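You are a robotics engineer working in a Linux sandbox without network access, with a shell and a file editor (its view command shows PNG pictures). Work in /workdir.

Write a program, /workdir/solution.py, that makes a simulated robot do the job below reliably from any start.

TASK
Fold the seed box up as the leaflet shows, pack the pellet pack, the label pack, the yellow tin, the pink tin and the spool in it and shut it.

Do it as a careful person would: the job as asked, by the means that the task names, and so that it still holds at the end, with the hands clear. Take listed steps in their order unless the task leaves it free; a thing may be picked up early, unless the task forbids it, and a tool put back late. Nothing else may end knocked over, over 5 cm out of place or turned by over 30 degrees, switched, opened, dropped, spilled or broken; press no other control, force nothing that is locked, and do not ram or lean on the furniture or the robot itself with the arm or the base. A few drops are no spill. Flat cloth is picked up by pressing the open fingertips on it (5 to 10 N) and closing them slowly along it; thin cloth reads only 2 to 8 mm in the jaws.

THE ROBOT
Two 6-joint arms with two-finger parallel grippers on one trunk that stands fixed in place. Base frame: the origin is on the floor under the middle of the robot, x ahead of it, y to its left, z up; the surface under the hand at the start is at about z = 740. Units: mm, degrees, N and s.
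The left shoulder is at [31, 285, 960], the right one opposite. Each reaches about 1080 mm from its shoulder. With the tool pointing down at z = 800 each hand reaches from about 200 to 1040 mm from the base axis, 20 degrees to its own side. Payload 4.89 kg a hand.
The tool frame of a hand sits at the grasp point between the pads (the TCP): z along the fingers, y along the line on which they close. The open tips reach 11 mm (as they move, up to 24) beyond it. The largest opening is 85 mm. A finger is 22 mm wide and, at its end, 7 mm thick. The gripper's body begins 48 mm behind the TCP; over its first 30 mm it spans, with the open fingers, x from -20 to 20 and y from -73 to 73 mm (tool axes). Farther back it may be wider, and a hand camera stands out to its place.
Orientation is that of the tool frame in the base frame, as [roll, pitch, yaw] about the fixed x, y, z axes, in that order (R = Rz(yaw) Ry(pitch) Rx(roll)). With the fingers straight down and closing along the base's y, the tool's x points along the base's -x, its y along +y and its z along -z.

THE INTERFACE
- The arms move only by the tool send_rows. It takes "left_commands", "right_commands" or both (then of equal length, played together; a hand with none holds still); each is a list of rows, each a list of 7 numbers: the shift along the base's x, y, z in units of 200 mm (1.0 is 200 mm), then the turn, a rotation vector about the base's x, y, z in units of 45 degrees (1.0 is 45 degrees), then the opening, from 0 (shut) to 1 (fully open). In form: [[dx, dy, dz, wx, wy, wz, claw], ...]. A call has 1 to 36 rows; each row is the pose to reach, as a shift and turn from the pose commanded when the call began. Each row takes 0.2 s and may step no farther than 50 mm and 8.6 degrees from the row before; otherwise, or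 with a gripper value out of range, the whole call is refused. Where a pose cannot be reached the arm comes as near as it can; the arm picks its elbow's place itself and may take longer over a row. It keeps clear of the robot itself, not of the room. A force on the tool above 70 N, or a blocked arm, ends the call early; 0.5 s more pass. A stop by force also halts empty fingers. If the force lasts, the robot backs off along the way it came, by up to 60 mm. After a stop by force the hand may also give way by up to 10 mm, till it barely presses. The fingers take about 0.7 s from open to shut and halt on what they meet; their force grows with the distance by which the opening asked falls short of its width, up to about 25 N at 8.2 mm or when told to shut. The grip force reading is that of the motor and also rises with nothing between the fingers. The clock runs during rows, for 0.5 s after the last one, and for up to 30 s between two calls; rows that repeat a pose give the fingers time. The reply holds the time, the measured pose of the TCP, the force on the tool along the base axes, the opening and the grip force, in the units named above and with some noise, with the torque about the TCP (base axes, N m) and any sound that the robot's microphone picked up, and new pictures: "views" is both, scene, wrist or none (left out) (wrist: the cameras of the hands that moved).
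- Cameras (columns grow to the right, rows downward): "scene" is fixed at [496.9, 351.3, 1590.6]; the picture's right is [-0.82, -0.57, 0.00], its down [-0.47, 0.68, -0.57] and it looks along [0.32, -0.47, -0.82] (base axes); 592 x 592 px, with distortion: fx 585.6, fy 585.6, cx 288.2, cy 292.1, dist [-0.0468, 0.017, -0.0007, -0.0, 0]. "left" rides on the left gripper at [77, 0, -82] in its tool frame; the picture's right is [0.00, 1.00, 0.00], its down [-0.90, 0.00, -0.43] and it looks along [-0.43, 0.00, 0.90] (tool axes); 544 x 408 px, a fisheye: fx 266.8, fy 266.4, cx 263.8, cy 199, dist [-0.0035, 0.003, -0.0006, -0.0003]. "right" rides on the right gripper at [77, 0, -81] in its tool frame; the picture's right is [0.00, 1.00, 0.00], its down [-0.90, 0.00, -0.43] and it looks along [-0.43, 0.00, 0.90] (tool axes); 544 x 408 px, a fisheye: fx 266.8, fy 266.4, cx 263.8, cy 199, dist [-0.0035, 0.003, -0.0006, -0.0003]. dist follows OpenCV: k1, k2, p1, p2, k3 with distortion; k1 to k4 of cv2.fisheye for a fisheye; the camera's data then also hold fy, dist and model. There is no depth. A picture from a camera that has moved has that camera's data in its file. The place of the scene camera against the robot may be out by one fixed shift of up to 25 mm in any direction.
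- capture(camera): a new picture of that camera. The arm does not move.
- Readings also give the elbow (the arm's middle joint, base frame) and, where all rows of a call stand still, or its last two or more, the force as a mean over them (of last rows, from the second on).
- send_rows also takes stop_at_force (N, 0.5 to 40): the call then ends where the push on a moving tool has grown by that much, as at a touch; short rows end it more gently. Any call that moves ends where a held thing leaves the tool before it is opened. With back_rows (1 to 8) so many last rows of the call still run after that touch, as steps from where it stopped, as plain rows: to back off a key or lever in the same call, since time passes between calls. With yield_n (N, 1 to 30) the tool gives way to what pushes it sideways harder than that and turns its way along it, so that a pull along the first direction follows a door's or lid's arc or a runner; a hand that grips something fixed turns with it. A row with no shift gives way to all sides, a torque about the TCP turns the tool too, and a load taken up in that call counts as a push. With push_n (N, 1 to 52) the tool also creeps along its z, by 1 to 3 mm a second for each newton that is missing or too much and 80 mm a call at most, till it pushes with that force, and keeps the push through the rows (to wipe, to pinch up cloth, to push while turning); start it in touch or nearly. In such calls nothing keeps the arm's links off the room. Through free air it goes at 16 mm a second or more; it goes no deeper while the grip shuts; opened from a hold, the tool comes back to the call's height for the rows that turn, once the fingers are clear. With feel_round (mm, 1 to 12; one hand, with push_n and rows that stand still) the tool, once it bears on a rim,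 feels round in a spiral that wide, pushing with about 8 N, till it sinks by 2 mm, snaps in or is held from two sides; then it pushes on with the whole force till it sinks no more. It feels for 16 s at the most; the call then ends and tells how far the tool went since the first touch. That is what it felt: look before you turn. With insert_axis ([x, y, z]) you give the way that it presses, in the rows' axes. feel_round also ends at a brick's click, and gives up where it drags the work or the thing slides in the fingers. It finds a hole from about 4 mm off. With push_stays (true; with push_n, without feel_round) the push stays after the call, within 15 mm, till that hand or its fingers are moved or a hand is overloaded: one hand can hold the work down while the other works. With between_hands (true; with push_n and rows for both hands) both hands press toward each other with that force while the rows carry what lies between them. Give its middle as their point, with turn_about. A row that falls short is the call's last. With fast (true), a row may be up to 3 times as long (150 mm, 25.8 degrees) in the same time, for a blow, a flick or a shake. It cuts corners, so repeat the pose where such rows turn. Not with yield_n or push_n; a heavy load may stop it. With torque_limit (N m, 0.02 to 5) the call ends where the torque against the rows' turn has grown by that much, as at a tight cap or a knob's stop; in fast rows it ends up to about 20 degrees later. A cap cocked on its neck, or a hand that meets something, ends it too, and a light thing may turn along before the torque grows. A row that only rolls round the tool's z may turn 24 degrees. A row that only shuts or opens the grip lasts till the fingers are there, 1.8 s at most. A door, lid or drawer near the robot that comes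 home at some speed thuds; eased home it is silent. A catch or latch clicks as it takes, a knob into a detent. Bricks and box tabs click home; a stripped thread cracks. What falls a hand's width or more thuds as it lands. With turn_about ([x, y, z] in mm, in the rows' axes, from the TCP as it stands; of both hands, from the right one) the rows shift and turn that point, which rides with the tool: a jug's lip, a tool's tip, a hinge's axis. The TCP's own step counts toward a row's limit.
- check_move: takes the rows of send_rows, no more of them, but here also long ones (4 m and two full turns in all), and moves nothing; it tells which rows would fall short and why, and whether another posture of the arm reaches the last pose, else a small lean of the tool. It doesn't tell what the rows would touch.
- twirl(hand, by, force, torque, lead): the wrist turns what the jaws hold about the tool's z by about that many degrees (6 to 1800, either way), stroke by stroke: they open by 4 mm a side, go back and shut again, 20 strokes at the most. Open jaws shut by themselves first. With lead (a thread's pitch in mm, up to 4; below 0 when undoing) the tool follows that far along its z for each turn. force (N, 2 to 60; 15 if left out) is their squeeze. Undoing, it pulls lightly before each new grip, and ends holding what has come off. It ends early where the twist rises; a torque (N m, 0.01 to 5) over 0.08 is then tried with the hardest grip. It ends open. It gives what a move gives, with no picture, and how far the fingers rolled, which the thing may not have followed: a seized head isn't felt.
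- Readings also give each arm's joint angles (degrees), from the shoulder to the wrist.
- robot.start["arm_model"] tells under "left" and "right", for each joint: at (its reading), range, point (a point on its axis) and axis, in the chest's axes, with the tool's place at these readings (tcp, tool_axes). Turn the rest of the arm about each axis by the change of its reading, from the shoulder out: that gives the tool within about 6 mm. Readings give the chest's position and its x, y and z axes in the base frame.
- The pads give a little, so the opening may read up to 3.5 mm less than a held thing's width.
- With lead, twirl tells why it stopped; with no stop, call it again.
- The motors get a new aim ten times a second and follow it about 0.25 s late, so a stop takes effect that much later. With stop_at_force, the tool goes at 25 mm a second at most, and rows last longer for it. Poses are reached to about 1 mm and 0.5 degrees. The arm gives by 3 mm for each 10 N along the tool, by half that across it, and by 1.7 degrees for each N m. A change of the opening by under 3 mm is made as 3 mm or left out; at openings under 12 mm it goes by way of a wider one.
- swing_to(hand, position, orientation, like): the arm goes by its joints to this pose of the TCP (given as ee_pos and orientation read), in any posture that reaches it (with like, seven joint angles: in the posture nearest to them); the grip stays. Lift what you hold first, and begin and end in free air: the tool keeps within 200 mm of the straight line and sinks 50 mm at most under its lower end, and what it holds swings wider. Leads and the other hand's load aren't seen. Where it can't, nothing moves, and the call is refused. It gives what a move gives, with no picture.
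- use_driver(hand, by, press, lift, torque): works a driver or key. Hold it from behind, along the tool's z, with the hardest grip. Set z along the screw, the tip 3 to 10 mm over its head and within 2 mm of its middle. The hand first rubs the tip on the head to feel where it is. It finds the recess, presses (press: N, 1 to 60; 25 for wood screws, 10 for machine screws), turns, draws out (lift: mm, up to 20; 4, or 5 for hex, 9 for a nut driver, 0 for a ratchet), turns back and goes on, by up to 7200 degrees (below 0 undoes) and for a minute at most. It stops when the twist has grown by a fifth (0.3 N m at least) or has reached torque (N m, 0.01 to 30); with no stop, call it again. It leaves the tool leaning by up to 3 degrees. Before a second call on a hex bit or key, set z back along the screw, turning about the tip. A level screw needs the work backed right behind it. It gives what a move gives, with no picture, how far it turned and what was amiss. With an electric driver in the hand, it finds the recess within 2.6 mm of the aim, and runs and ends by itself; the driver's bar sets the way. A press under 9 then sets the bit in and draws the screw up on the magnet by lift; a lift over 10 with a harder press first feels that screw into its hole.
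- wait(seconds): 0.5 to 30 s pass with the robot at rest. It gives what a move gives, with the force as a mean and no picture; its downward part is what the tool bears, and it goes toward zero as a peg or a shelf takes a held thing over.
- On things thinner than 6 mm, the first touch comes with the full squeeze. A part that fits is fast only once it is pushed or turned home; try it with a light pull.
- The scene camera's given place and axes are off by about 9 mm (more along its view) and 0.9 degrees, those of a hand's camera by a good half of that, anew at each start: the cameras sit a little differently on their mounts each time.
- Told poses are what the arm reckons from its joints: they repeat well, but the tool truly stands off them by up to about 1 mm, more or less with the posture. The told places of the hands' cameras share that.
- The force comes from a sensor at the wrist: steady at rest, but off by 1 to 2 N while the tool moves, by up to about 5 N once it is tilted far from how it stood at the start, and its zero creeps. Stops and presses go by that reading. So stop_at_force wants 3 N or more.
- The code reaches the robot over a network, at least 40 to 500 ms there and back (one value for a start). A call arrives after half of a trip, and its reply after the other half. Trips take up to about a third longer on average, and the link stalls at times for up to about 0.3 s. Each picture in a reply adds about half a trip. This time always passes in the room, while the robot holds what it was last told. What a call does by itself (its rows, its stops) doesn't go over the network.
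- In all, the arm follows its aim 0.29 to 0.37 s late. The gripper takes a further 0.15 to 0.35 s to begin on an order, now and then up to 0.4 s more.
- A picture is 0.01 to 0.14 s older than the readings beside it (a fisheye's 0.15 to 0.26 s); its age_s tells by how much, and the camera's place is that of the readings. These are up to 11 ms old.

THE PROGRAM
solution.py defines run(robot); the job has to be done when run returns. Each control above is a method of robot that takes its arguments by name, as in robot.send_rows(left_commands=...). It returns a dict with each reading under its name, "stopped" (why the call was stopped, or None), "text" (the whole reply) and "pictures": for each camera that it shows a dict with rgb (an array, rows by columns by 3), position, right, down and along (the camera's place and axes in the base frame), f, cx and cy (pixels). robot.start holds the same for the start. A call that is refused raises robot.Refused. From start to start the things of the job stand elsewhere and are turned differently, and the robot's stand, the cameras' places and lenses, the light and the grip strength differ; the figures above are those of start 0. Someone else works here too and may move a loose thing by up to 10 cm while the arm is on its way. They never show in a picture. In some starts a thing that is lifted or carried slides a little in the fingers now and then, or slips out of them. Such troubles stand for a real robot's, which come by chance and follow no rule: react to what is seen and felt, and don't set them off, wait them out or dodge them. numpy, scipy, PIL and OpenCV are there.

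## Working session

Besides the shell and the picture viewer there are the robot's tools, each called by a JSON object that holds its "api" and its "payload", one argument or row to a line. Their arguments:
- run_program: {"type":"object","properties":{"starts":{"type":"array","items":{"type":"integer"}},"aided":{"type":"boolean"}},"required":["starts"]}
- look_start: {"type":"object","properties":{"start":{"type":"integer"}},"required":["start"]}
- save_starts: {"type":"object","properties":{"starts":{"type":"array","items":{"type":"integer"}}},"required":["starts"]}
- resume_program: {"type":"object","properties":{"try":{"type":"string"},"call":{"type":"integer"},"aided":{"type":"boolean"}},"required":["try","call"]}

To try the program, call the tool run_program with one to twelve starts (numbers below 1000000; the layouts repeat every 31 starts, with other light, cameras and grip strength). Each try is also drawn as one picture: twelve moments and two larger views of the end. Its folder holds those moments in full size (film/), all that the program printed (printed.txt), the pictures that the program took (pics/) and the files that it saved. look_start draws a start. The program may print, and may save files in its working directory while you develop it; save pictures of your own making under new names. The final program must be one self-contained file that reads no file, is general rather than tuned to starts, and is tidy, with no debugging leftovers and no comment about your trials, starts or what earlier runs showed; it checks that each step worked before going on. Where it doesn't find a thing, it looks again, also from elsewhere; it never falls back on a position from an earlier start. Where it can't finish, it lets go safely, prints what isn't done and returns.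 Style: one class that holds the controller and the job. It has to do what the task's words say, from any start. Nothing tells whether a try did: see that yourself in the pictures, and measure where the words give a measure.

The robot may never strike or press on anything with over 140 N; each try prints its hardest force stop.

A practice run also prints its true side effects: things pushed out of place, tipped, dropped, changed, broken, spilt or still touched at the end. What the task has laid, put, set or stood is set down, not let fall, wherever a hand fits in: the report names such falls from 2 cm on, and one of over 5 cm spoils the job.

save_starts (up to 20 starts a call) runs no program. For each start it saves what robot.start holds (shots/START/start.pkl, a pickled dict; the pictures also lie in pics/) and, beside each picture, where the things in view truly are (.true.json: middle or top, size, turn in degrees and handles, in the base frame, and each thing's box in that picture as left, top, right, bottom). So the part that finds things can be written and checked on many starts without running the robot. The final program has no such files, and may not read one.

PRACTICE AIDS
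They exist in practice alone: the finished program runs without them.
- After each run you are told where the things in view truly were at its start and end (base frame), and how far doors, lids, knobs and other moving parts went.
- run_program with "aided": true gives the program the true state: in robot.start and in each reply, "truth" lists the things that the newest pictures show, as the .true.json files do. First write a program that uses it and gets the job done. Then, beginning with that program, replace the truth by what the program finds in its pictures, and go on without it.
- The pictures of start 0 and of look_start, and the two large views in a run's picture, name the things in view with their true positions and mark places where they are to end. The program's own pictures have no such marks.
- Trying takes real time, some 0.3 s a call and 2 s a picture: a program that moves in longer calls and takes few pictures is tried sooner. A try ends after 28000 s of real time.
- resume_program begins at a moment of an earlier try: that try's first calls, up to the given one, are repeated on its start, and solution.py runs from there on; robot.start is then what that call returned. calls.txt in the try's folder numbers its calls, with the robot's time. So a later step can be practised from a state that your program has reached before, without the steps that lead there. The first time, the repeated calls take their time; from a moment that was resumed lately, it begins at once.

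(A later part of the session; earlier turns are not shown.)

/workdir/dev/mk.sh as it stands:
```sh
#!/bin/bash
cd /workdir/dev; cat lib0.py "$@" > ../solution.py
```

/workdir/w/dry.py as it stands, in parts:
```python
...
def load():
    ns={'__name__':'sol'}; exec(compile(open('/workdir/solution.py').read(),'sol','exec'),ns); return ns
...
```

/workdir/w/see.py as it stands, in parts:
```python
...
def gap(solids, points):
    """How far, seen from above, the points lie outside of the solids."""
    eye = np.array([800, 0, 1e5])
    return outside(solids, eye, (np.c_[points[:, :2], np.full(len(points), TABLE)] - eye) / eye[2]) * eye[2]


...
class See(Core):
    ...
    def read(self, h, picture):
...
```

```bash
cd /workdir/w && cat dbg.py t.py mk.sh dry.py
```

```text
np.set_printoptions(precision=1, suppress=True, linewidth=200)
import pickle,os,glob
class Dbg(Job):
    loud=set()
    def __init__(s, robot):
        super().__init__(robot); s.n=0; s.truth={}; s.seen={}; s.see(s.reply); s.stage=None; s.tag=None
        s.dry=getattr(robot,'dry',None) is True
        if s.dry:
            if robot.state: s.__dict__.update({k:v for k,v in robot.state.items() if k not in('aim','dry')})
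            return
        val=lambda f: np.array(list(map(float,os.path.basename(f)[:-4].split('_'))))
        if s.reply['time_s']>1:
            near=[f for f in glob.glob('/workdir/w/st/*.pkl') if (abs(val(f)-val(s.key()))<[.9,25,25]).all()]
            if not near: raise SystemExit('no state for '+s.key())
            d=pickle.load(open(max(near,key=os.path.getmtime),'rb')); s.aim={h:Pose(*q) for h,q in d.pop('aim').items()}
            s.__dict__.update(d); s.see(s.reply); print('state loaded')
        else:
            p=np.array(s.reply['left_ee_pos'])
            s.tag=min(range(31),key=lambda k:np.abs(p-pickle.load(open(f'/workdir/shots/{k}/start.pkl','rb'))['left_ee_pos']).sum())
    def key(s): return '/workdir/w/st/%.1f_%.0f_%.0f.pkl'%(s.reply['time_s'],sum(s.reply['left_ee_pos'])*10,sum(s.reply['right_ee_pos'])*10)
    def state(s):
        d={k:v for k,v in s.__dict__.items() if k not in('robot','reply','aim','dry')}; d['aim']={h:tuple(q) for h,q in s.aim.items()}; return d
    def save(s):
        if not s.dry: pickle.dump(s.state(),open(s.key(),'wb'))
    def move(s,**kw):
        try: return super().move(**kw)
        finally: s.save()
    def see(s,r):
        s.seen={x['name'].replace('seed box ',''):x for x in r.get('truth') or []}; s.truth.update(s.seen)
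    def sent(s,rows):
        s.n+=1; s.see(s.reply)
        known=('stopped in','time_s','left_','right_','chest','left joints allow','right joints allow')
        extra=[l for l in s.reply['text'].split('\n') if not l.startswith(known)]
        if extra or s.reply['stopped']: s.log(f'#{s.n} >>',' / '.join(extra)[:200], str(s.reply['stopped'] or '')[:70])
    def log(s,*a):
        if s.dry: return
        with open(f'/workdir/w/log/{RUN}_{s.tag}.txt','a') as f: print(*a,file=f)
    def look(s,h):
        r=s.robot.capture(camera=h); s.n+=1; s.see(r); s.reply={**s.reply,'time_s':r.get('time_s',s.reply['time_s'])}
        pickle.dump(dict(h=h,picture=r['pictures'][h],seen=s.seen,state=s.state()),open(f'/workdir/w/log/{RUN}_{s.tag}_{s.n:03d}.pkl','wb'))
        s.angles(); return s.read(h,r['pictures'][h])
    def error(s):
        b=s.seen.get('seed box') or s.truth.get('seed box')
        if not b: return ''
        e=s.box_place()-[*b['centre'][:2],b['yaw']]; e[2]=wrap(e[2]); return e
    def note(s,tag,*a):
        if s.dry: return
        t=f'#{s.n} {tag} t={s.reply["time_s"]:.0f}'
        if tag=='calibrated': return s.log(t,'err',s.error(),'in %.2f'%np.mean(abs(a[0])<1),*s.mount.values())
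        if tag=='fit':
            b=s.seen.get('seed box'); e=a[2][:3]-[*b['centre'][:2],b['yaw']] if b else np.zeros(3); e[2]=wrap(e[2])
            return s.log(t,'good',a[0],'stray',a[1],'err',e if b else '?',' '.join(f'{n}{h}={v:.0f}' for (n,h),v in zip(a[3],a[2][3:])))
        if tag=='thing':
            b=s.seen.get(a[0]); e=np.array(a[2])-[*b['centre'][:2],b['yaw']] if b and a[2] else '?'
            if not isinstance(e,str): e[2]=wrap(2*e[2])/2*('pack' in a[0])
            return s.log(t,a[0],'%.2f'%a[1],np.array(a[2]),'err',e)
        if tag=='angle': return s.log(t,a[0],'%.1f'%a[1])
        for h in a or HANDS:
            m=s.measured(h)
            t+=f' | {h[0].upper()} {s.tip(h)} e{s.axes.T@(m.p-s.aim[h].p)} F{s.force(h)} g{m.g:.1f}'
        s.log(t)
    def press(s,*a,**k):
        if not s.dry: return super().press(*a,**k)
    def angles(s):
        ab=lambda n: ''.join(w[0] for w in n.split()).upper() if ' ' in n else n
        b=s.seen.get('seed box')
        s.log(f'   look {s.n}',' '.join(f'{ab(n)}={x["now"]:.0f}' for n,x in sorted(s.seen.items()) if 'now' in x and abs(x['now'])>=.5),('box',b['centre'],b['yaw'],b['tilt']) if b else '')
    def steps(s,first=None,last=None):
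        names=list(s.STEPS); names=names[names.index(first or names[0]):names.index(last or names[-1])+1]
        for n in names:
            s.save(); s.log(f'=== {n} after call {s.n} t={s.reply["time_s"]:.1f} edge={s.edge}')
            try:
                if getattr(s,n)() is False: raise Failed(n)
            except Failed as e:
                s.log('FAILED',n,e); print('FAILED',n,e); return
        s.save(); s.log(f'=== end after call {s.n} t={s.reply["time_s"]:.1f}')
def run(robot):
    Dbg(robot).steps()
#!/bin/bash
cd /workdir/w; n=$(ls ../runs | tail -1 | cut -c1-3); printf "RUN='%03d'\n" $((10#$n+1)) > run_id.py; cat core.py see.py job.py run_id.py dbg.py "$@" > ../solution.py; cat run_id.py
"""Kinematic dry run: python dry.py [state-time]  (runs ../solution.py against a fake robot)"""
import sys,glob,pickle,os,numpy as np,traceback
sys.path.insert(0,'/workdir/dev')
from kin import arms
from scipy.spatial.transform import Rotation as Rot
def hand_spheres(g):
    S=[]
    for s in(-1,1):
        o=g/2; tipz=np.interp(g,[0,20,50,70,85],[24,24,21,16,11])
        for x in(-5,5):
            for z in(tipz-6,tipz-18,tipz-30): S.append((x,s*(o+4),z,6.5))
        k=np.interp(g,[0,85],[50,61])
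        for t in(0,.33,.66,1): S.append((0,s*((o+13)*(1-t)+k*t),(tipz-46)*(1-t)+(-62)*t,15))
        S.append((0,s*25,-65,20))
    S+=[(0,0,-90,40),(0,0,-120,40),(0,0,-150,42),(0,0,-180,42),(0,0,-210,42),(0,0,-242,46),(0,0,-265,42)]
    for y in(-10,10): S+=[(82,y,-98,22),(55,y,-112,16),(-42,y,-100,18)]
    return np.array(S,float)
def spheres(h,q,g):
    p,R,pts,axs=arms[h].fk(q); H=hand_spheres(g)
    out=[np.c_[p+H[:,:3]@R.T,H[:,3]]]
    def cap(a,b,r,e0=0,e1=0):
        d=(b-a)/np.linalg.norm(b-a); a=a-d*e0; b=b+d*e1
        n=int(np.linalg.norm(b-a)/30)+2
        out.append(np.c_[np.linspace(a,b,n),np.full(n,r)])
    w=p-242*R[:,2]
    cap(pts[4],w,44,20,0); cap(pts[3],pts[4],44,20,0); cap(pts[2],pts[3],48)
    return np.vstack(out),len(H)
class Fake:
    class Refused(Exception): pass
    def __init__(s,aim,truth,edge=591,verbose=True):
        s.p={h:np.array(aim[h][0]) for h in aim}; s.R={h:np.array(aim[h][1]) for h in aim}; s.g={h:aim[h][2] for h in aim}
        s.q={}
        for h in aim:
            a=arms[h]; p0,R0,*_=a.fk(a.at); q=a.at
            best=None
            for d in(0,120,-120):
                q0=a.at.copy(); q0[5]=np.clip(q0[5]+d,-170,170)
                q,e=a.ik(s.p[h],s.R[h],q0,200)
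                if best is None or e<best[1]-.1: best=(q,e)
            s.q[h]=best[0]
        s.truth=truth; s.t=0; s.n=0; s.edge=edge; s.start=s.reply(); s.issues=[]; s.verbose=verbose; s.dry=True
    def reply(s):
        r={'time_s':s.t,'stopped':None,'text':'time_s','truth':s.truth,'pictures':{}}
        for h in s.p:
            r[h+'_ee_pos']=list(s.p[h]); r[h+'_orientation']=list(Rot.from_matrix(s.R[h]).as_euler('xyz',degrees=True))
            r[h+'_gripper_width']=s.g[h]; r[h+'_ft_force']=[0,0,0]; r[h+'_moment']=[0,0,0]; r[h+'_finger_force']=0
        return r
    def where(s):
        return ' < '.join(f'{f.name}:{f.lineno}' for f in reversed(traceback.extract_stack()) if f.filename=='sol' and f.name not in('move','go','nudge'))
    def send_rows(s,left_commands=None,right_commands=None,**kw):
        s.n+=1; cmd={h:c for h,c in(('left',left_commands),('right',right_commands)) if c}
        p0,R0=dict(s.p),dict(s.R); gap=(999,); low=(999,); miss=(0,)
        for i in range(len(next(iter(cmd.values())))):
            for h,c in cmd.items():
                r=np.array(c[i]); p=p0[h]+200*r[:3]; R=Rot.from_rotvec(45*r[3:6],degrees=True).as_matrix()@R0[h]
                if np.linalg.norm(p-s.p[h])>50 or Rot.from_matrix(R@s.R[h].T).magnitude()>np.radians(8.6) or not 0<=r[6]<=1: print('REFUSED',s.where())
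                s.p[h],s.R[h],s.g[h]=p,R,85*r[6]
                s.q[h],e=arms[h].ik(p,R,s.q[h],30); miss=max(miss,(round(float(e),1),h,i,tuple(s.q[h].round().tolist())))
                w=p-242*R[:,2]-[60,420 if h=='left' else -420,0]
                if np.hypot(*w[:2])>878: miss=max(miss,(round(np.hypot(*w[:2])),h,i,'far'))
            (A,n),(B,_)=[spheres(h,s.q[h],s.g[h]) for h in('left','right')]
            D=np.linalg.norm(A[:,None,:3]-B[None,:,:3],axis=2)-A[:,3:]-B[:,3]
            a,b=np.unravel_index(D.argmin(),D.shape); gap=min(gap,(round(D.min()),i,int(a),int(b)))
            for h,S in(('L',A),('R',B)):
                body=np.ones(len(S),bool); body[[0,1,2,3,4,5,11,12,13,14,15,16]]=False
                dz=np.hypot(np.maximum(s.edge-S[:,0],0),np.maximum(S[:,2]-740,0))-S[:,3]
                dz[~body]=999; low=min(low,(round(dz.min()),h,i,int(dz.argmin())))
            s.t+=.2
        s.t+=.8
        msg=(f' GAP{gap}' if gap[0]<12 else '')+(f' LOW{low}' if low[0]<5 else '')+(f' MISS{miss}' if miss[0]>1 else '')
        if msg:
            s.issues.append(msg+' '+s.where())
            if s.verbose: print('!!',s.issues[-1])
        return s.reply()
    def capture(s,camera): r=s.reply(); r['pictures']={camera:None}; return r
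    def wait(s,seconds): s.t+=seconds; return s.reply()
def load():
    ns={'__name__':'sol'}; exec(compile(open('/workdir/solution.py').read(),'sol','exec'),ns); return ns
def layout(k):
    import json
    T={}
    for c in('scene','left','right'):
        for t in json.load(open(f'/workdir/shots/{k}/pics/000_{c}.true.json'))['things']: T[t['name']]=t
    return T
def simulate(k,first=None,last=None):
    ns=load(); T=layout(k); st=pickle.load(open(f'/workdir/shots/{k}/start.pkl','rb')); edge=640 if k in(6,22,24,30) else 590
    r=Fake({h:(st[h+'_ee_pos'],Rot.from_euler('xyz',st[h+'_orientation'],degrees=True).as_matrix(),85) for h in('left','right')},[],edge,False); r.state=None
    place=lambda n: np.array([*T[n]['centre'][:2],T[n]['yaw']],float)
    class Sim(ns['Dbg']):
        def look(s,h): return None
        def find_blank(s,sights): return place('seed box')
        def calibrate(s,sights,p): s.set_box(p); return True
        def find_edge(s,sights): s.edge=edge
        def find_thing(s,n,sights): s.places.setdefault(n,place(n)); return True
        def fit_box(s,*a): return True
        def fold_angle(s,sight,n,halves): s.folds[n]=np.where(halves,90.,s.folds[n]); return 95
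        def click_front(s): super().click_front(); s.clicks=2
        def drag(s,way): r.notes.append(f'{np.round(way).astype(int)}r{min(s.room_at(s.box_place()+way*t/1.12) for t in np.linspace(0,1,11)):.0f}'); super().drag(way)
        def draw_near(s,n,l): r.notes.append(f'draw {n[:3]} {l:.0f} r{s.lane(n,l)[1]:.0f}'); super().draw_near(n,l)
        def stow(s,n): r.notes.append(n[:3]); super().stow(n)
        def slide_tray(s,g): r.notes.append(f'y{s.origin[1]:.0f}>{g[1]:.0f}'); super().slide_tray(g)
        def measured(s,h):
            q=super().measured(h)
            return q._replace(g=q.g+5) if getattr(s,'stage',0)=='fetch' else q
        def fetch(s,n): s.stage='fetch'; r.notes.append(f'r{s.grasp(n)[1]:.0f}'); super().fetch(n); s.stage=None
    r.notes=[]; Sim(r).steps(first,last)
    return f'{k}: {r.n} calls {r.t:.0f}s '+' '.join(r.notes)+''.join('\n    !!'+i[:150] for i in r.issues[:int(os.environ.get("N",12))])
if __name__=='__main__':
    if sys.argv[1]=='L':
        from multiprocessing import Pool
        ks=list(map(int,sys.argv[2:])) or range(31)
        for o in Pool().imap(simulate,ks): print(o,flush=True)
    else:
        ns=load(); t=float(sys.argv[1])
        f=max([f for f in glob.glob('/workdir/w/st/*.pkl') if abs(float(os.path.basename(f).split('_')[0])-t)<.35],key=os.path.getmtime)
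        d=pickle.load(open(f,'rb')); r=Fake(d['aim'],[]); r.state=d
        ns['run'](r); print('dry done',r.n,'calls',round(r.t),'s')
```

```bash
cd /workdir/w && ./mk.sh t.py && export OMP_NUM_THREADS=1 && time N=8 timeout 560 python dry.py L 0 1 2 3 4 5 6 7 8 9 10 11 2>&1 | cut -c1-200
```

```text
RUN='037'
0: 242 calls 743s [-158   84    8]r73 y-230>-140 r15 pel r15 yel r15 draw lab 80 r15 lab r15 pin r15 draw spo 45 r15 spo
    !! GAP(6, 21, 32, 20) overfold:609 < fold_panel:650 < fold_sides:664 < steps:1038
    !! GAP(6, 0, 32, 20) overfold:611 < fold_panel:650 < fold_sides:664 < steps:1038
    !! GAP(6, 10, 32, 20) overfold:609 < fold_panel:650 < fold_sides:664 < steps:1038
    !! GAP(6, 0, 32, 20) overfold:611 < fold_panel:650 < fold_sides:664 < steps:1038
    !! GAP(-13, 16, 9, 20) fold_ear:676 < fold_ears:691 < steps:1038
    !! GAP(-13, 4, 9, 20) fold_ear:677 < fold_ears:691 < steps:1038
    !! GAP(7, 21, 32, 20) overfold:609 < fold_panel:650 < fold_lid_edges:779 < steps:1038
    !! GAP(7, 1, 32, 20) overfold:611 < fold_panel:650 < fold_lid_edges:779 < steps:1038
1: 237 calls 722s [-122   83  -11]r31 y-230>-140 r15 draw pel 141 r15 pel r15 lab r15 yel r15 pin r15 spo
    !! GAP(6, 21, 32, 20) overfold:609 < fold_panel:650 < fold_sides:664 < steps:1038
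    !! GAP(6, 0, 32, 20) overfold:611 < fold_panel:650 < fold_sides:664 < steps:1038
    !! GAP(6, 10, 32, 20) overfold:609 < fold_panel:650 < fold_sides:664 < steps:1038
    !! GAP(6, 0, 32, 20) overfold:611 < fold_panel:650 < fold_sides:664 < steps:1038
    !! GAP(-13, 16, 9, 20) fold_ear:676 < fold_ears:691 < steps:1038
    !! GAP(-13, 4, 9, 20) fold_ear:677 < fold_ears:691 < steps:1038
    !! GAP(7, 21, 32, 20) overfold:609 < fold_panel:650 < fold_lid_edges:779 < steps:1038
    !! GAP(7, 1, 32, 20) overfold:611 < fold_panel:650 < fold_lid_edges:779 < steps:1038
2: 237 calls 719s [-86 -59   3]r37 y-230>-140 r15 draw pel 62 r15 pel r15 lab r15 yel r15 pin r15 spo
    !! GAP(6, 21, 32, 20) overfold:609 < fold_panel:650 < fold_sides:664 < steps:1038
    !! GAP(6, 0, 32, 20) overfold:611 < fold_panel:650 < fold_sides:664 < steps:1038
    !! GAP(6, 10, 32, 20) overfold:609 < fold_panel:650 < fold_sides:664 < steps:1038
    !! GAP(6, 0, 32, 20) overfold:611 < fold_panel:650 < fold_sides:664 < steps:1038
    !! GAP(-13, 16, 9, 20) fold_ear:676 < fold_ears:691 < steps:1038
    !! GAP(-13, 4, 9, 20) fold_ear:677 < fold_ears:691 < steps:1038
    !! GAP(7, 21, 32, 20) overfold:609 < fold_panel:650 < fold_lid_edges:779 < steps:1038
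    !! GAP(7, 1, 32, 20) overfold:611 < fold_panel:650 < fold_lid_edges:779 < steps:1038
3: 237 calls 718s [-133   -2  -16]r54 y-230>-140 r15 draw pel 53 r15 pel r15 lab r15 yel r15 pin r15 spo
    !! GAP(6, 21, 32, 20) overfold:609 < fold_panel:650 < fold_sides:664 < steps:1038
    !! GAP(6, 0, 32, 20) overfold:611 < fold_panel:650 < fold_sides:664 < steps:1038
    !! GAP(6, 10, 32, 20) overfold:609 < fold_panel:650 < fold_sides:664 < steps:1038
    !! GAP(6, 0, 32, 20) overfold:611 < fold_panel:650 < fold_sides:664 < steps:1038
    !! GAP(-13, 16, 9, 20) fold_ear:676 < fold_ears:691 < steps:1038
    !! GAP(-13, 4, 9, 20) fold_ear:677 < fold_ears:691 < steps:1038
    !! GAP(7, 21, 32, 20) overfold:609 < fold_panel:650 < fold_lid_edges:779 < steps:1038
    !! GAP(7, 1, 32, 20) overfold:611 < fold_panel:650 < fold_lid_edges:779 < steps:1038
4: 237 calls 725s [-92 -12  -4]r30 y-290>-190 r15 pel r15 draw lab 125 r15 lab r15 yel r15 pin r15 spo
    !! GAP(6, 21, 32, 20) overfold:609 < fold_panel:650 < fold_sides:664 < steps:1038
    !! GAP(6, 0, 32, 20) overfold:611 < fold_panel:650 < fold_sides:664 < steps:1038
    !! GAP(6, 10, 32, 20) overfold:609 < fold_panel:650 < fold_sides:664 < steps:1038
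    !! GAP(6, 0, 32, 20) overfold:611 < fold_panel:650 < fold_sides:664 < steps:1038
    !! GAP(-13, 16, 9, 20) fold_ear:676 < fold_ears:691 < steps:1038
    !! GAP(-13, 4, 9, 20) fold_ear:677 < fold_ears:691 < steps:1038
    !! GAP(7, 21, 32, 20) overfold:609 < fold_panel:650 < fold_lid_edges:779 < steps:1038
    !! GAP(7, 1, 32, 20) overfold:611 < fold_panel:650 < fold_lid_edges:779 < steps:1038
5: 245 calls 735s [-11 -67   0]r4 [-169   -3  -20]r47 y-230>-140 r15 draw pel 95 r15 pel r15 lab r15 yel r15 pin r15 spo
    !! GAP(6, 21, 32, 20) overfold:609 < fold_panel:650 < fold_sides:664 < steps:1038
    !! GAP(6, 0, 32, 20) overfold:611 < fold_panel:650 < fold_sides:664 < steps:1038
    !! GAP(6, 10, 32, 20) overfold:609 < fold_panel:650 < fold_sides:664 < steps:1038
    !! GAP(6, 0, 32, 20) overfold:611 < fold_panel:650 < fold_sides:664 < steps:1038
    !! GAP(-13, 16, 9, 20) fold_ear:676 < fold_ears:691 < steps:1038
    !! GAP(-13, 4, 9, 20) fold_ear:677 < fold_ears:691 < steps:1038
    !! GAP(7, 21, 32, 20) overfold:609 < fold_panel:650 < fold_lid_edges:779 < steps:1038
    !! GAP(7, 1, 32, 20) overfold:611 < fold_panel:650 < fold_lid_edges:779 < steps:1038
6: 242 calls 733s [-106  -12   20]r28 y-230>-140 r15 draw pel 102 r15 pel r15 draw lab 44 r15 lab r15 yel r15 pin r15 spo
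    !! GAP(6, 21, 32, 20) overfold:609 < fold_panel:650 < fold_sides:664 < steps:1038
    !! GAP(6, 0, 32, 20) overfold:611 < fold_panel:650 < fold_sides:664 < steps:1038
    !! GAP(6, 10, 32, 20) overfold:609 < fold_panel:650 < fold_sides:664 < steps:1038
    !! GAP(6, 0, 32, 20) overfold:611 < fold_panel:650 < fold_sides:664 < steps:1038
    !! MISS(878, 'right', 23, 'far') fold_ear:675 < fold_ears:691 < steps:1038
    !! GAP(-13, 16, 9, 20) MISS(879, 'right', 1, 'far') fold_ear:676 < fold_ears:691 < steps:1038
    !! GAP(-13, 4, 9, 20) fold_ear:677 < fold_ears:691 < steps:1038
    !! GAP(7, 21, 32, 20) overfold:609 < fold_panel:650 < fold_lid_edges:779 < steps:1038
7: 237 calls 719s [-85 -65  25]r21 y-230>-140 r15 pel r15 lab r15 draw yel 70 r15 yel r15 pin r15 spo
    !! GAP(6, 21, 32, 20) overfold:609 < fold_panel:650 < fold_sides:664 < steps:1038
    !! GAP(6, 0, 32, 20) overfold:611 < fold_panel:650 < fold_sides:664 < steps:1038
    !! GAP(6, 10, 32, 20) overfold:609 < fold_panel:650 < fold_sides:664 < steps:1038
    !! GAP(6, 0, 32, 20) overfold:611 < fold_panel:650 < fold_sides:664 < steps:1038
    !! GAP(-13, 16, 9, 20) fold_ear:676 < fold_ears:691 < steps:1038
    !! GAP(-13, 4, 9, 20) fold_ear:677 < fold_ears:691 < steps:1038
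    !! GAP(7, 21, 32, 20) overfold:609 < fold_panel:650 < fold_lid_edges:779 < steps:1038
    !! GAP(7, 1, 32, 20) overfold:611 < fold_panel:650 < fold_lid_edges:779 < steps:1038
8: 245 calls 737s [-11 -67   0]r9 [-146  -44   -3]r18 y-240>-140 r15 pel r15 lab r15 yel r15 pin r15 draw spo 76 r15 spo
    !! GAP(6, 21, 32, 20) overfold:609 < fold_panel:650 < fold_sides:664 < steps:1038
    !! GAP(6, 0, 32, 20) overfold:611 < fold_panel:650 < fold_sides:664 < steps:1038
    !! GAP(6, 10, 32, 20) overfold:609 < fold_panel:650 < fold_sides:664 < steps:1038
    !! GAP(6, 0, 32, 20) overfold:611 < fold_panel:650 < fold_sides:664 < steps:1038
    !! GAP(-13, 16, 9, 20) fold_ear:676 < fold_ears:691 < steps:1038
    !! GAP(-13, 4, 9, 20) fold_ear:677 < fold_ears:691 < steps:1038
    !! GAP(7, 21, 32, 20) overfold:609 < fold_panel:650 < fold_lid_edges:779 < steps:1038
    !! GAP(7, 1, 32, 20) overfold:611 < fold_panel:650 < fold_lid_edges:779 < steps:1038
9: 237 calls 719s [-101    6    8]r39 y-240>-140 r15 pel r15 lab r15 yel r15 draw pin 70 r15 pin r15 spo
    !! GAP(6, 21, 32, 20) overfold:609 < fold_panel:650 < fold_sides:664 < steps:1038
    !! GAP(6, 0, 32, 20) overfold:611 < fold_panel:650 < fold_sides:664 < steps:1038
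    !! GAP(6, 10, 32, 20) overfold:609 < fold_panel:650 < fold_sides:664 < steps:1038
    !! GAP(6, 0, 32, 20) overfold:611 < fold_panel:650 < fold_sides:664 < steps:1038
    !! GAP(-13, 16, 9, 20) fold_ear:676 < fold_ears:691 < steps:1038
    !! GAP(-13, 4, 9, 20) fold_ear:677 < fold_ears:691 < steps:1038
    !! GAP(7, 21, 32, 20) overfold:609 < fold_panel:650 < fold_lid_edges:779 < steps:1038
    !! GAP(7, 1, 32, 20) overfold:611 < fold_panel:650 < fold_lid_edges:779 < steps:1038
10: 232 calls 706s [-167  -12   -4]r41 y-230>-140 r15 pel r15 lab r15 yel r15 pin r15 spo
    !! GAP(6, 21, 32, 20) overfold:609 < fold_panel:650 < fold_sides:664 < steps:1038
    !! GAP(6, 0, 32, 20) overfold:611 < fold_panel:650 < fold_sides:664 < steps:1038
    !! GAP(6, 10, 32, 20) overfold:609 < fold_panel:650 < fold_sides:664 < steps:1038
    !! GAP(6, 0, 32, 20) overfold:611 < fold_panel:650 < fold_sides:664 < steps:1038
    !! GAP(-13, 16, 9, 20) fold_ear:676 < fold_ears:691 < steps:1038
    !! GAP(-13, 4, 9, 20) fold_ear:677 < fold_ears:691 < steps:1038
    !! GAP(7, 21, 32, 20) overfold:609 < fold_panel:650 < fold_lid_edges:779 < steps:1038
    !! GAP(7, 1, 32, 20) overfold:611 < fold_panel:650 < fold_lid_edges:779 < steps:1038
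11: 237 calls 725s [-206 -109   25]r70 y-230>-140 r15 pel r15 draw lab 37 r15 lab r15 yel r15 pin r15 spo
    !! GAP(6, 21, 32, 20) overfold:609 < fold_panel:650 < fold_sides:664 < steps:1038
    !! GAP(6, 0, 32, 20) overfold:611 < fold_panel:650 < fold_sides:664 < steps:1038
    !! GAP(6, 10, 32, 20) overfold:609 < fold_panel:650 < fold_sides:664 < steps:1038
    !! GAP(6, 0, 32, 20) overfold:611 < fold_panel:650 < fold_sides:664 < steps:1038
    !! GAP(-13, 16, 9, 20) fold_ear:676 < fold_ears:691 < steps:1038
    !! GAP(-13, 4, 9, 20) fold_ear:677 < fold_ears:691 < steps:1038
    !! GAP(7, 21, 32, 20) overfold:609 < fold_panel:650 < fold_lid_edges:779 < steps:1038
    !! GAP(7, 1, 32, 20) overfold:611 < fold_panel:650 < fold_lid_edges:779 < steps:1038
real	0m21.235s
user	0m40.116s
sys	0m0.376s
```

View /workdir/leaf.png

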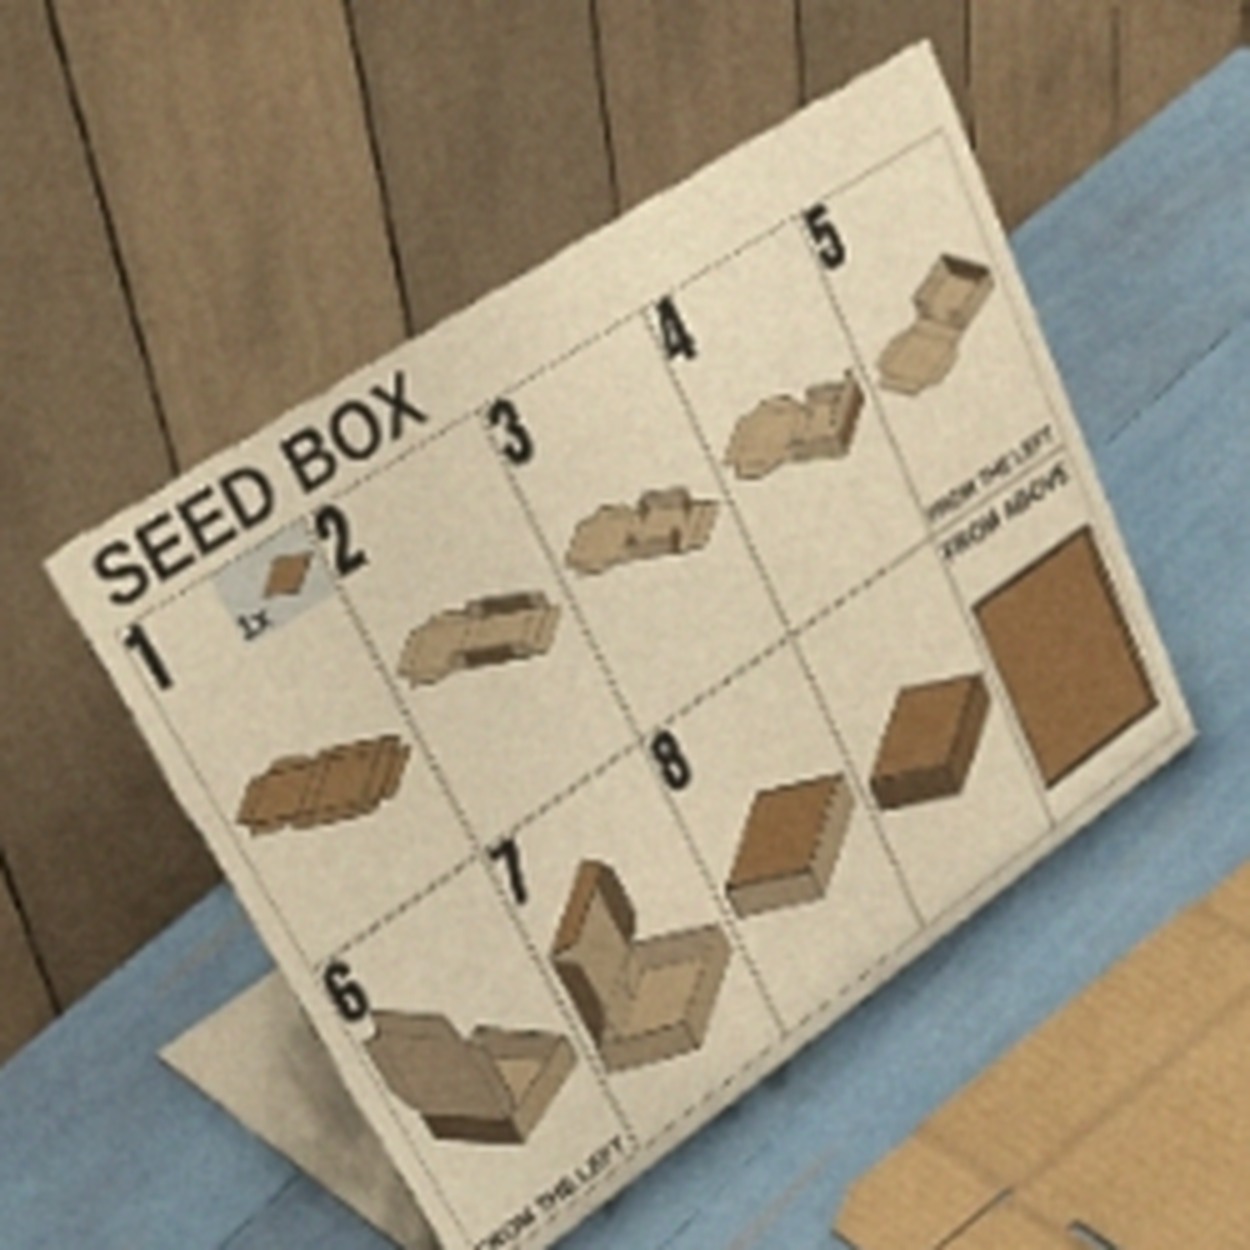

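```bash
cd /workdir/w && python - <<'E'
s=open('dry.py').read()
s=s.replace("if gap[0]<12 else","if gap[0]<int(os.environ.get('G',0)) else")
s=s.replace("""return ' < '.join(f'{f.name}:{f.lineno}' for f in reversed(traceback.extract_stack()) if f.filename=='sol' and f.name not in('move','go','nudge'))""",
"""f=sys._getframe(); out=[]
        while f:
            c=f.f_code
            if c.co_filename=='sol' and c.co_name not in('move','go','nudge','steps'):
                a=[f.f_locals.get(v) for v in c.co_varnames[1:c.co_argcount]]
                a=[getattr(v,'name',v) for v in a]
                out.append(f'{c.co_name}('+','.join(str(v)[:9] for v in a if isinstance(v,(int,str)))+f'):{f.f_lineno}')
            f=f.f_back
        return ' < '.join(out)""")
open('dry.py','w').write(s)
E
export OMP_NUM_THREADS=1; N=12 timeout 560 python dry.py L 2>&1 | grep -v "GAP(-13, 4" | awk '/GAP\(-13, 16, 9, 20\) fold/{if(seen++)next}1' | cut -c1-200
```

```text
0: 242 calls 743s [-158   84    8]r73 y-230>-140 r15 pel r15 yel r15 draw lab 80 r15 lab r15 pin r15 draw spo 45 r15 spo
    !! GAP(-13, 16, 9, 20) fold_ear(right,-1,-1,162,-35):676 < fold_ears():691
1: 237 calls 722s [-122   83  -11]r31 y-230>-140 r15 draw pel 141 r15 pel r15 lab r15 yel r15 pin r15 spo
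2: 237 calls 719s [-86 -59   3]r37 y-230>-140 r15 draw pel 62 r15 pel r15 lab r15 yel r15 pin r15 spo
3: 237 calls 718s [-133   -2  -16]r54 y-230>-140 r15 draw pel 53 r15 pel r15 lab r15 yel r15 pin r15 spo
4: 237 calls 725s [-92 -12  -4]r30 y-290>-190 r15 pel r15 draw lab 125 r15 lab r15 yel r15 pin r15 spo
5: 245 calls 735s [-11 -67   0]r4 [-169   -3  -20]r47 y-230>-140 r15 draw pel 95 r15 pel r15 lab r15 yel r15 pin r15 spo
6: 242 calls 733s [-106  -12   20]r28 y-230>-140 r15 draw pel 102 r15 pel r15 draw lab 44 r15 lab r15 yel r15 pin r15 spo
    !! MISS(878, 'right', 23, 'far') fold_ear(right,-1,-1,162,-35):675 < fold_ears():691
    !! GAP(-13, 16, 9, 20) MISS(879, 'right', 1, 'far') fold_ear(right,-1,-1,162,-35):676 < fold_ears():691
7: 237 calls 719s [-85 -65  25]r21 y-230>-140 r15 pel r15 lab r15 draw yel 70 r15 yel r15 pin r15 spo
8: 245 calls 737s [-11 -67   0]r9 [-146  -44   -3]r18 y-240>-140 r15 pel r15 lab r15 yel r15 pin r15 draw spo 76 r15 spo
9: 237 calls 719s [-101    6    8]r39 y-240>-140 r15 pel r15 lab r15 yel r15 draw pin 70 r15 pin r15 spo
10: 232 calls 706s [-167  -12   -4]r41 y-230>-140 r15 pel r15 lab r15 yel r15 pin r15 spo
11: 237 calls 725s [-206 -109   25]r70 y-230>-140 r15 pel r15 draw lab 37 r15 lab r15 yel r15 pin r15 spo
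12: 232 calls 705s [-81  21  13]r39 y-270>-160 r15 pel r15 lab r15 yel r15 pin r15 spo
13: 237 calls 724s [-153  -36   16]r21 y-280>-170 r15 pel r15 draw lab 131 r15 lab r15 yel r15 pin r15 spo
14: 237 calls 726s [-143    6   24]r25 y-260>-150 r15 pel r15 yel r15 draw lab 76 r15 lab r15 pin r15 spo
15: 237 calls 719s [-105   68   21]r26 y-230>-140 r15 pel r15 draw lab 46 r15 lab r15 yel r15 pin r15 spo
16: 232 calls 708s [-166    3    9]r45 y-230>-140 r15 pel r15 lab r15 yel r15 pin r15 spo
17: 232 calls 710s [-100 -183   10]r29 y-230>-140 r15 pel r15 lab r15 yel r15 pin r15 spo
18: 232 calls 706s [-128  -81    1]r33 y-230>-140 r15 pel r15 lab r15 yel r15 pin r15 spo
19: 232 calls 713s [-205 -104   19]r28 y-230>-140 r15 pel r15 lab r15 yel r15 pin r15 spo
20: 232 calls 713s [-124 -271  -34]r17 y-230>-140 r15 pel r15 lab r15 yel r15 pin r15 spo
21: 237 calls 724s [-111   -2   26]r65 y-230>-140 r15 pel r15 draw lab 112 r15 lab r15 yel r15 pin r15 spo
22: 7 calls 21s [-178   25   29]r40
23: 237 calls 720s [-127   43   31]r35 y-230>-140 r15 pel r15 draw lab 115 r15 lab r15 yel r15 pin r15 spo
24: 242 calls 735s [-121  -32   -4]r54 y-230>-140 r15 draw pel 31 r15 pel r15 lab r15 draw yel 80 r15 yel r15 pin r15 spo
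    !! MISS(878, 'right', 23, 'far') fold_ear(right,-1,-1,162,-35):675 < fold_ears():691
    !! GAP(-13, 16, 9, 20) MISS(879, 'right', 1, 'far') fold_ear(right,-1,-1,162,-35):676 < fold_ears():691
25: 253 calls 756s [-11 -67   0]r1 [-11 -67   0]r20 [-162   12  -18]r28 y-320>-220 r15 draw pel 115 r15 pel r15 lab r15 yel r15 pin r15 spo
    !! MISS(882, 'left', 28, 'far') fold_ear(left,1,-1,165,-35):676 < fold_ears():694
    !! MISS(882, 'left', 0, 'far') fold_ear(left,1,-1,165,-35):677 < fold_ears():694
    !! MISS(887, 'left', 21, 'far') hold(left,-10,200,25,35,0):591 < fold_lid_edges():777
    !! MISS(887, 'left', 5, 'far') hold(left,-10,200,25,35,0):593 < fold_lid_edges():777
    !! MISS(887, 'left', 4, 'far') rise(left):157 < raise_back():795
    !! MISS(887, 'left', 0, 'far') hold(left,0,-25,25,30,0):591 < raise_back():796
    !! MISS(882, 'left', 12, 'far') stow(yellow ti):896 < pack():922
    !! MISS(882, 'left', 1, 'far') stow(yellow ti):897 < pack():922
    !! MISS(882, 'left', 0, 'far') stow(yellow ti):899 < pack():922
    !! MISS(882, 'left', 11, 'far') stow(yellow ti):900 < pack():922
26: 232 calls 710s [-156 -110    2]r36 y-230>-140 r15 pel r15 lab r15 yel r15 pin r15 spo
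27: 237 calls 723s [-113   11  -31]r36 y-240>-140 r15 draw pel 53 r15 pel r15 lab r15 yel r15 pin r15 spo
28: 23 calls 77s [-114 -196    0]r41 [-56  27 -50]r176 [-21  59 -50]r202
    !! LOW(-28, 'L', 6, 41) MISS(1306, 'left', 13, 'far') park(left):171 < locate_box(25):514 < place_blank():580
    !! MISS(32.3, 'right', 27, (-7.0, 16.0, 91.0, 107.0, 90.0, -175.0)) look_from(right):495 < locate_box(25):516 < place_blank():580
    !! MISS(7.8, 'right', 0, (-8.0, 17.0, 91.0, 108.0, 90.0, -175.0)) drag(12):562 < place_blank():579
    !! MISS(1260, 'left', 0, 'far') drag(12):563 < place_blank():579
    !! MISS(513.5, 'left', 0, (34.0, 47.0, 133.0, -66.0, 88.0, -5.0)) drag(12):566 < place_blank():579
    !! MISS(565.6, 'left', 21, (30.0, 58.0, 113.0, -66.0, 86.0, -9.0)) drag(12):568 < place_blank():579
    !! MISS(598.8, 'left', 3, (30.0, 44.0, 121.0, -66.0, 86.0, -9.0)) drag(12):570 < place_blank():579
    !! MISS(599.6, 'left', 1, (30.0, 44.0, 121.0, -66.0, 86.0, -9.0)) rise(left):157 < park(left):169 < locate_box(25):514 < place_blank():580
    !! MISS(1110, 'left', 13, 'far') park(left):171 < locate_box(25):514 < place_blank():580
29: 237 calls 723s [-153  -64  -17]r62 y-230>-140 r15 draw pel 62 r15 pel r15 lab r15 yel r15 pin r15 spo
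FAILED place_blank the blank is out of reach
30: 237 calls 727s [-112 -142  -16]r55 y-230>-140 r15 pel r15 lab r15 yel r15 draw pin 73 r15 pin r15 spo
    !! MISS(878, 'right', 23, 'far') fold_ear(right,-1,-1,162,-35):675 < fold_ears():691
    !! GAP(-13, 16, 9, 20) MISS(879, 'right', 1, 'far') fold_ear(right,-1,-1,162,-35):676 < fold_ears():691
```

```bash
cd /workdir/w && sed -n 1,200p job_old.py | grep -n -A14 "def fold_ears\|def ear_pose\|def fold_ear(" | head -70; ls ../runs; python - <<'E'
import json
for k in (22,28,25,20,5,8):
    T={}
    for c in('scene','left','right'):
        for t in json.load(open(f'/workdir/shots/{k}/pics/000_{c}.true.json'))['things']: T[t['name']]=t
    print(k,[(n[:8],[round(v) for v in t['centre'][:2]],round(t.get('yaw',0))) for n,t in T.items() if 'centre' in t and 'now' not in t])
E
```

```text
86:    def ear_pose(self, h, k, j, a):
87-        along, out = np.array([-k * sin(a), j * cos(a), 0]), np.array([k * cos(a), j * sin(a), 0])
88-        x = Y if h == 'right' and j < 0 else X
89-        half = 11 * abs(out @ x) + 7 * np.sqrt(1 - (out @ x) ** 2)
90-        return self.pose([k * 103, j * 83.2, 13] + 44 * along + (half + 1.5) * out, [-.2 * out[0], -.1 if h == 'right' else .1, -1], x)
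91-
92:    def fold_ear(self, h, k, j, top=150, first=-35):
93-        at = lambda a: self.ear_pose(h, k, j, a)
94-        self.go(h, *self.route(h, at(first)), at(first))
95-        self.tare(h)
96-        self.go(h, *map(at, np.linspace(first, top, int((top - first) / 8))), rest=4, step=15, views='wrist')
97-        self.note('ear', h)
98-        self.go(h, *map(at, np.linspace(top, 55, 8)), shifted(at(55), 110 * Z), views='wrist')
99-
100-    def erect_side(self, h, k):
101-        at = lambda x: self.pose([k * x, -60, 36], [0, -.1 if h == 'right' else .1, -1], Y if h == 'right' else X)
102-        half = 7 if h == 'right' else 11
103-        self.go(h, *self.route(h, at(135), 90), at(135))
104-        self.go(h, at(99 + half), step=8, rest=2, views='wrist'); self.note('erect', h)
105-        self.go(h, at(135), shifted(at(135), 90 * Z), views='wrist')
106-
003_start0
004_start0
005_start9
006_start9
007_start9
008_start9
009_start9
010_start9
011_start9
012_start0
013_start0
014_start9
015_start9
016_start9
017_start9
018_start9
019_start9
020_start9
021_start9
022_start9
023_start9
024_start9
025_start9
026_start9
027_start9
028_start9
029_start9
030_start9
031_start9
032_start9
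033_start9
034_start9
035_start9
036_start9
22 [('seed box', [871, -252], 154), ('pellet p', [747, 260], 39), ('label pa', [823, 77], 62), ('yellow t', [928, 76], 32), ('pink tin', [862, 183], -97), ('spool', [697, 29], 172)]
28 [('seed box', [783, -248], -3), ('pellet p', [832, 256], 177), ('label pa', [918, 345], -140), ('yellow t', [696, 207], -90), ('pink tin', [774, 166], 44), ('spool', [920, 150], -22)]
25 [('seed box', [827, -211], -164), ('pellet p', [936, 61], -113), ('label pa', [820, 123], -28), ('yellow t', [653, -71], 9), ('pink tin', [707, 38], -99), ('spool', [637, 145], -4)]
20 [('seed box', [773, 12], -150), ('pellet p', [692, 247], -169), ('label pa', [881, 265], 39), ('yellow t', [666, 353], 147), ('pink tin', [888, 363], 99), ('spool', [786, 322], -3)]
5 [('seed box', [823, -167], -162), ('pellet p', [982, 23], -57), ('label pa', [741, 36], -171), ('yellow t', [768, 131], -117), ('pink tin', [923, 220], -86), ('spool', [852, 175], 156)]
8 [('seed box', [802, -141], -177), ('pellet p', [635, 17], -171), ('label pa', [806, 192], 17), ('yellow t', [668, 204], 99), ('pink tin', [931, 175], -73), ('spool', [1038, 201], 36)]
```

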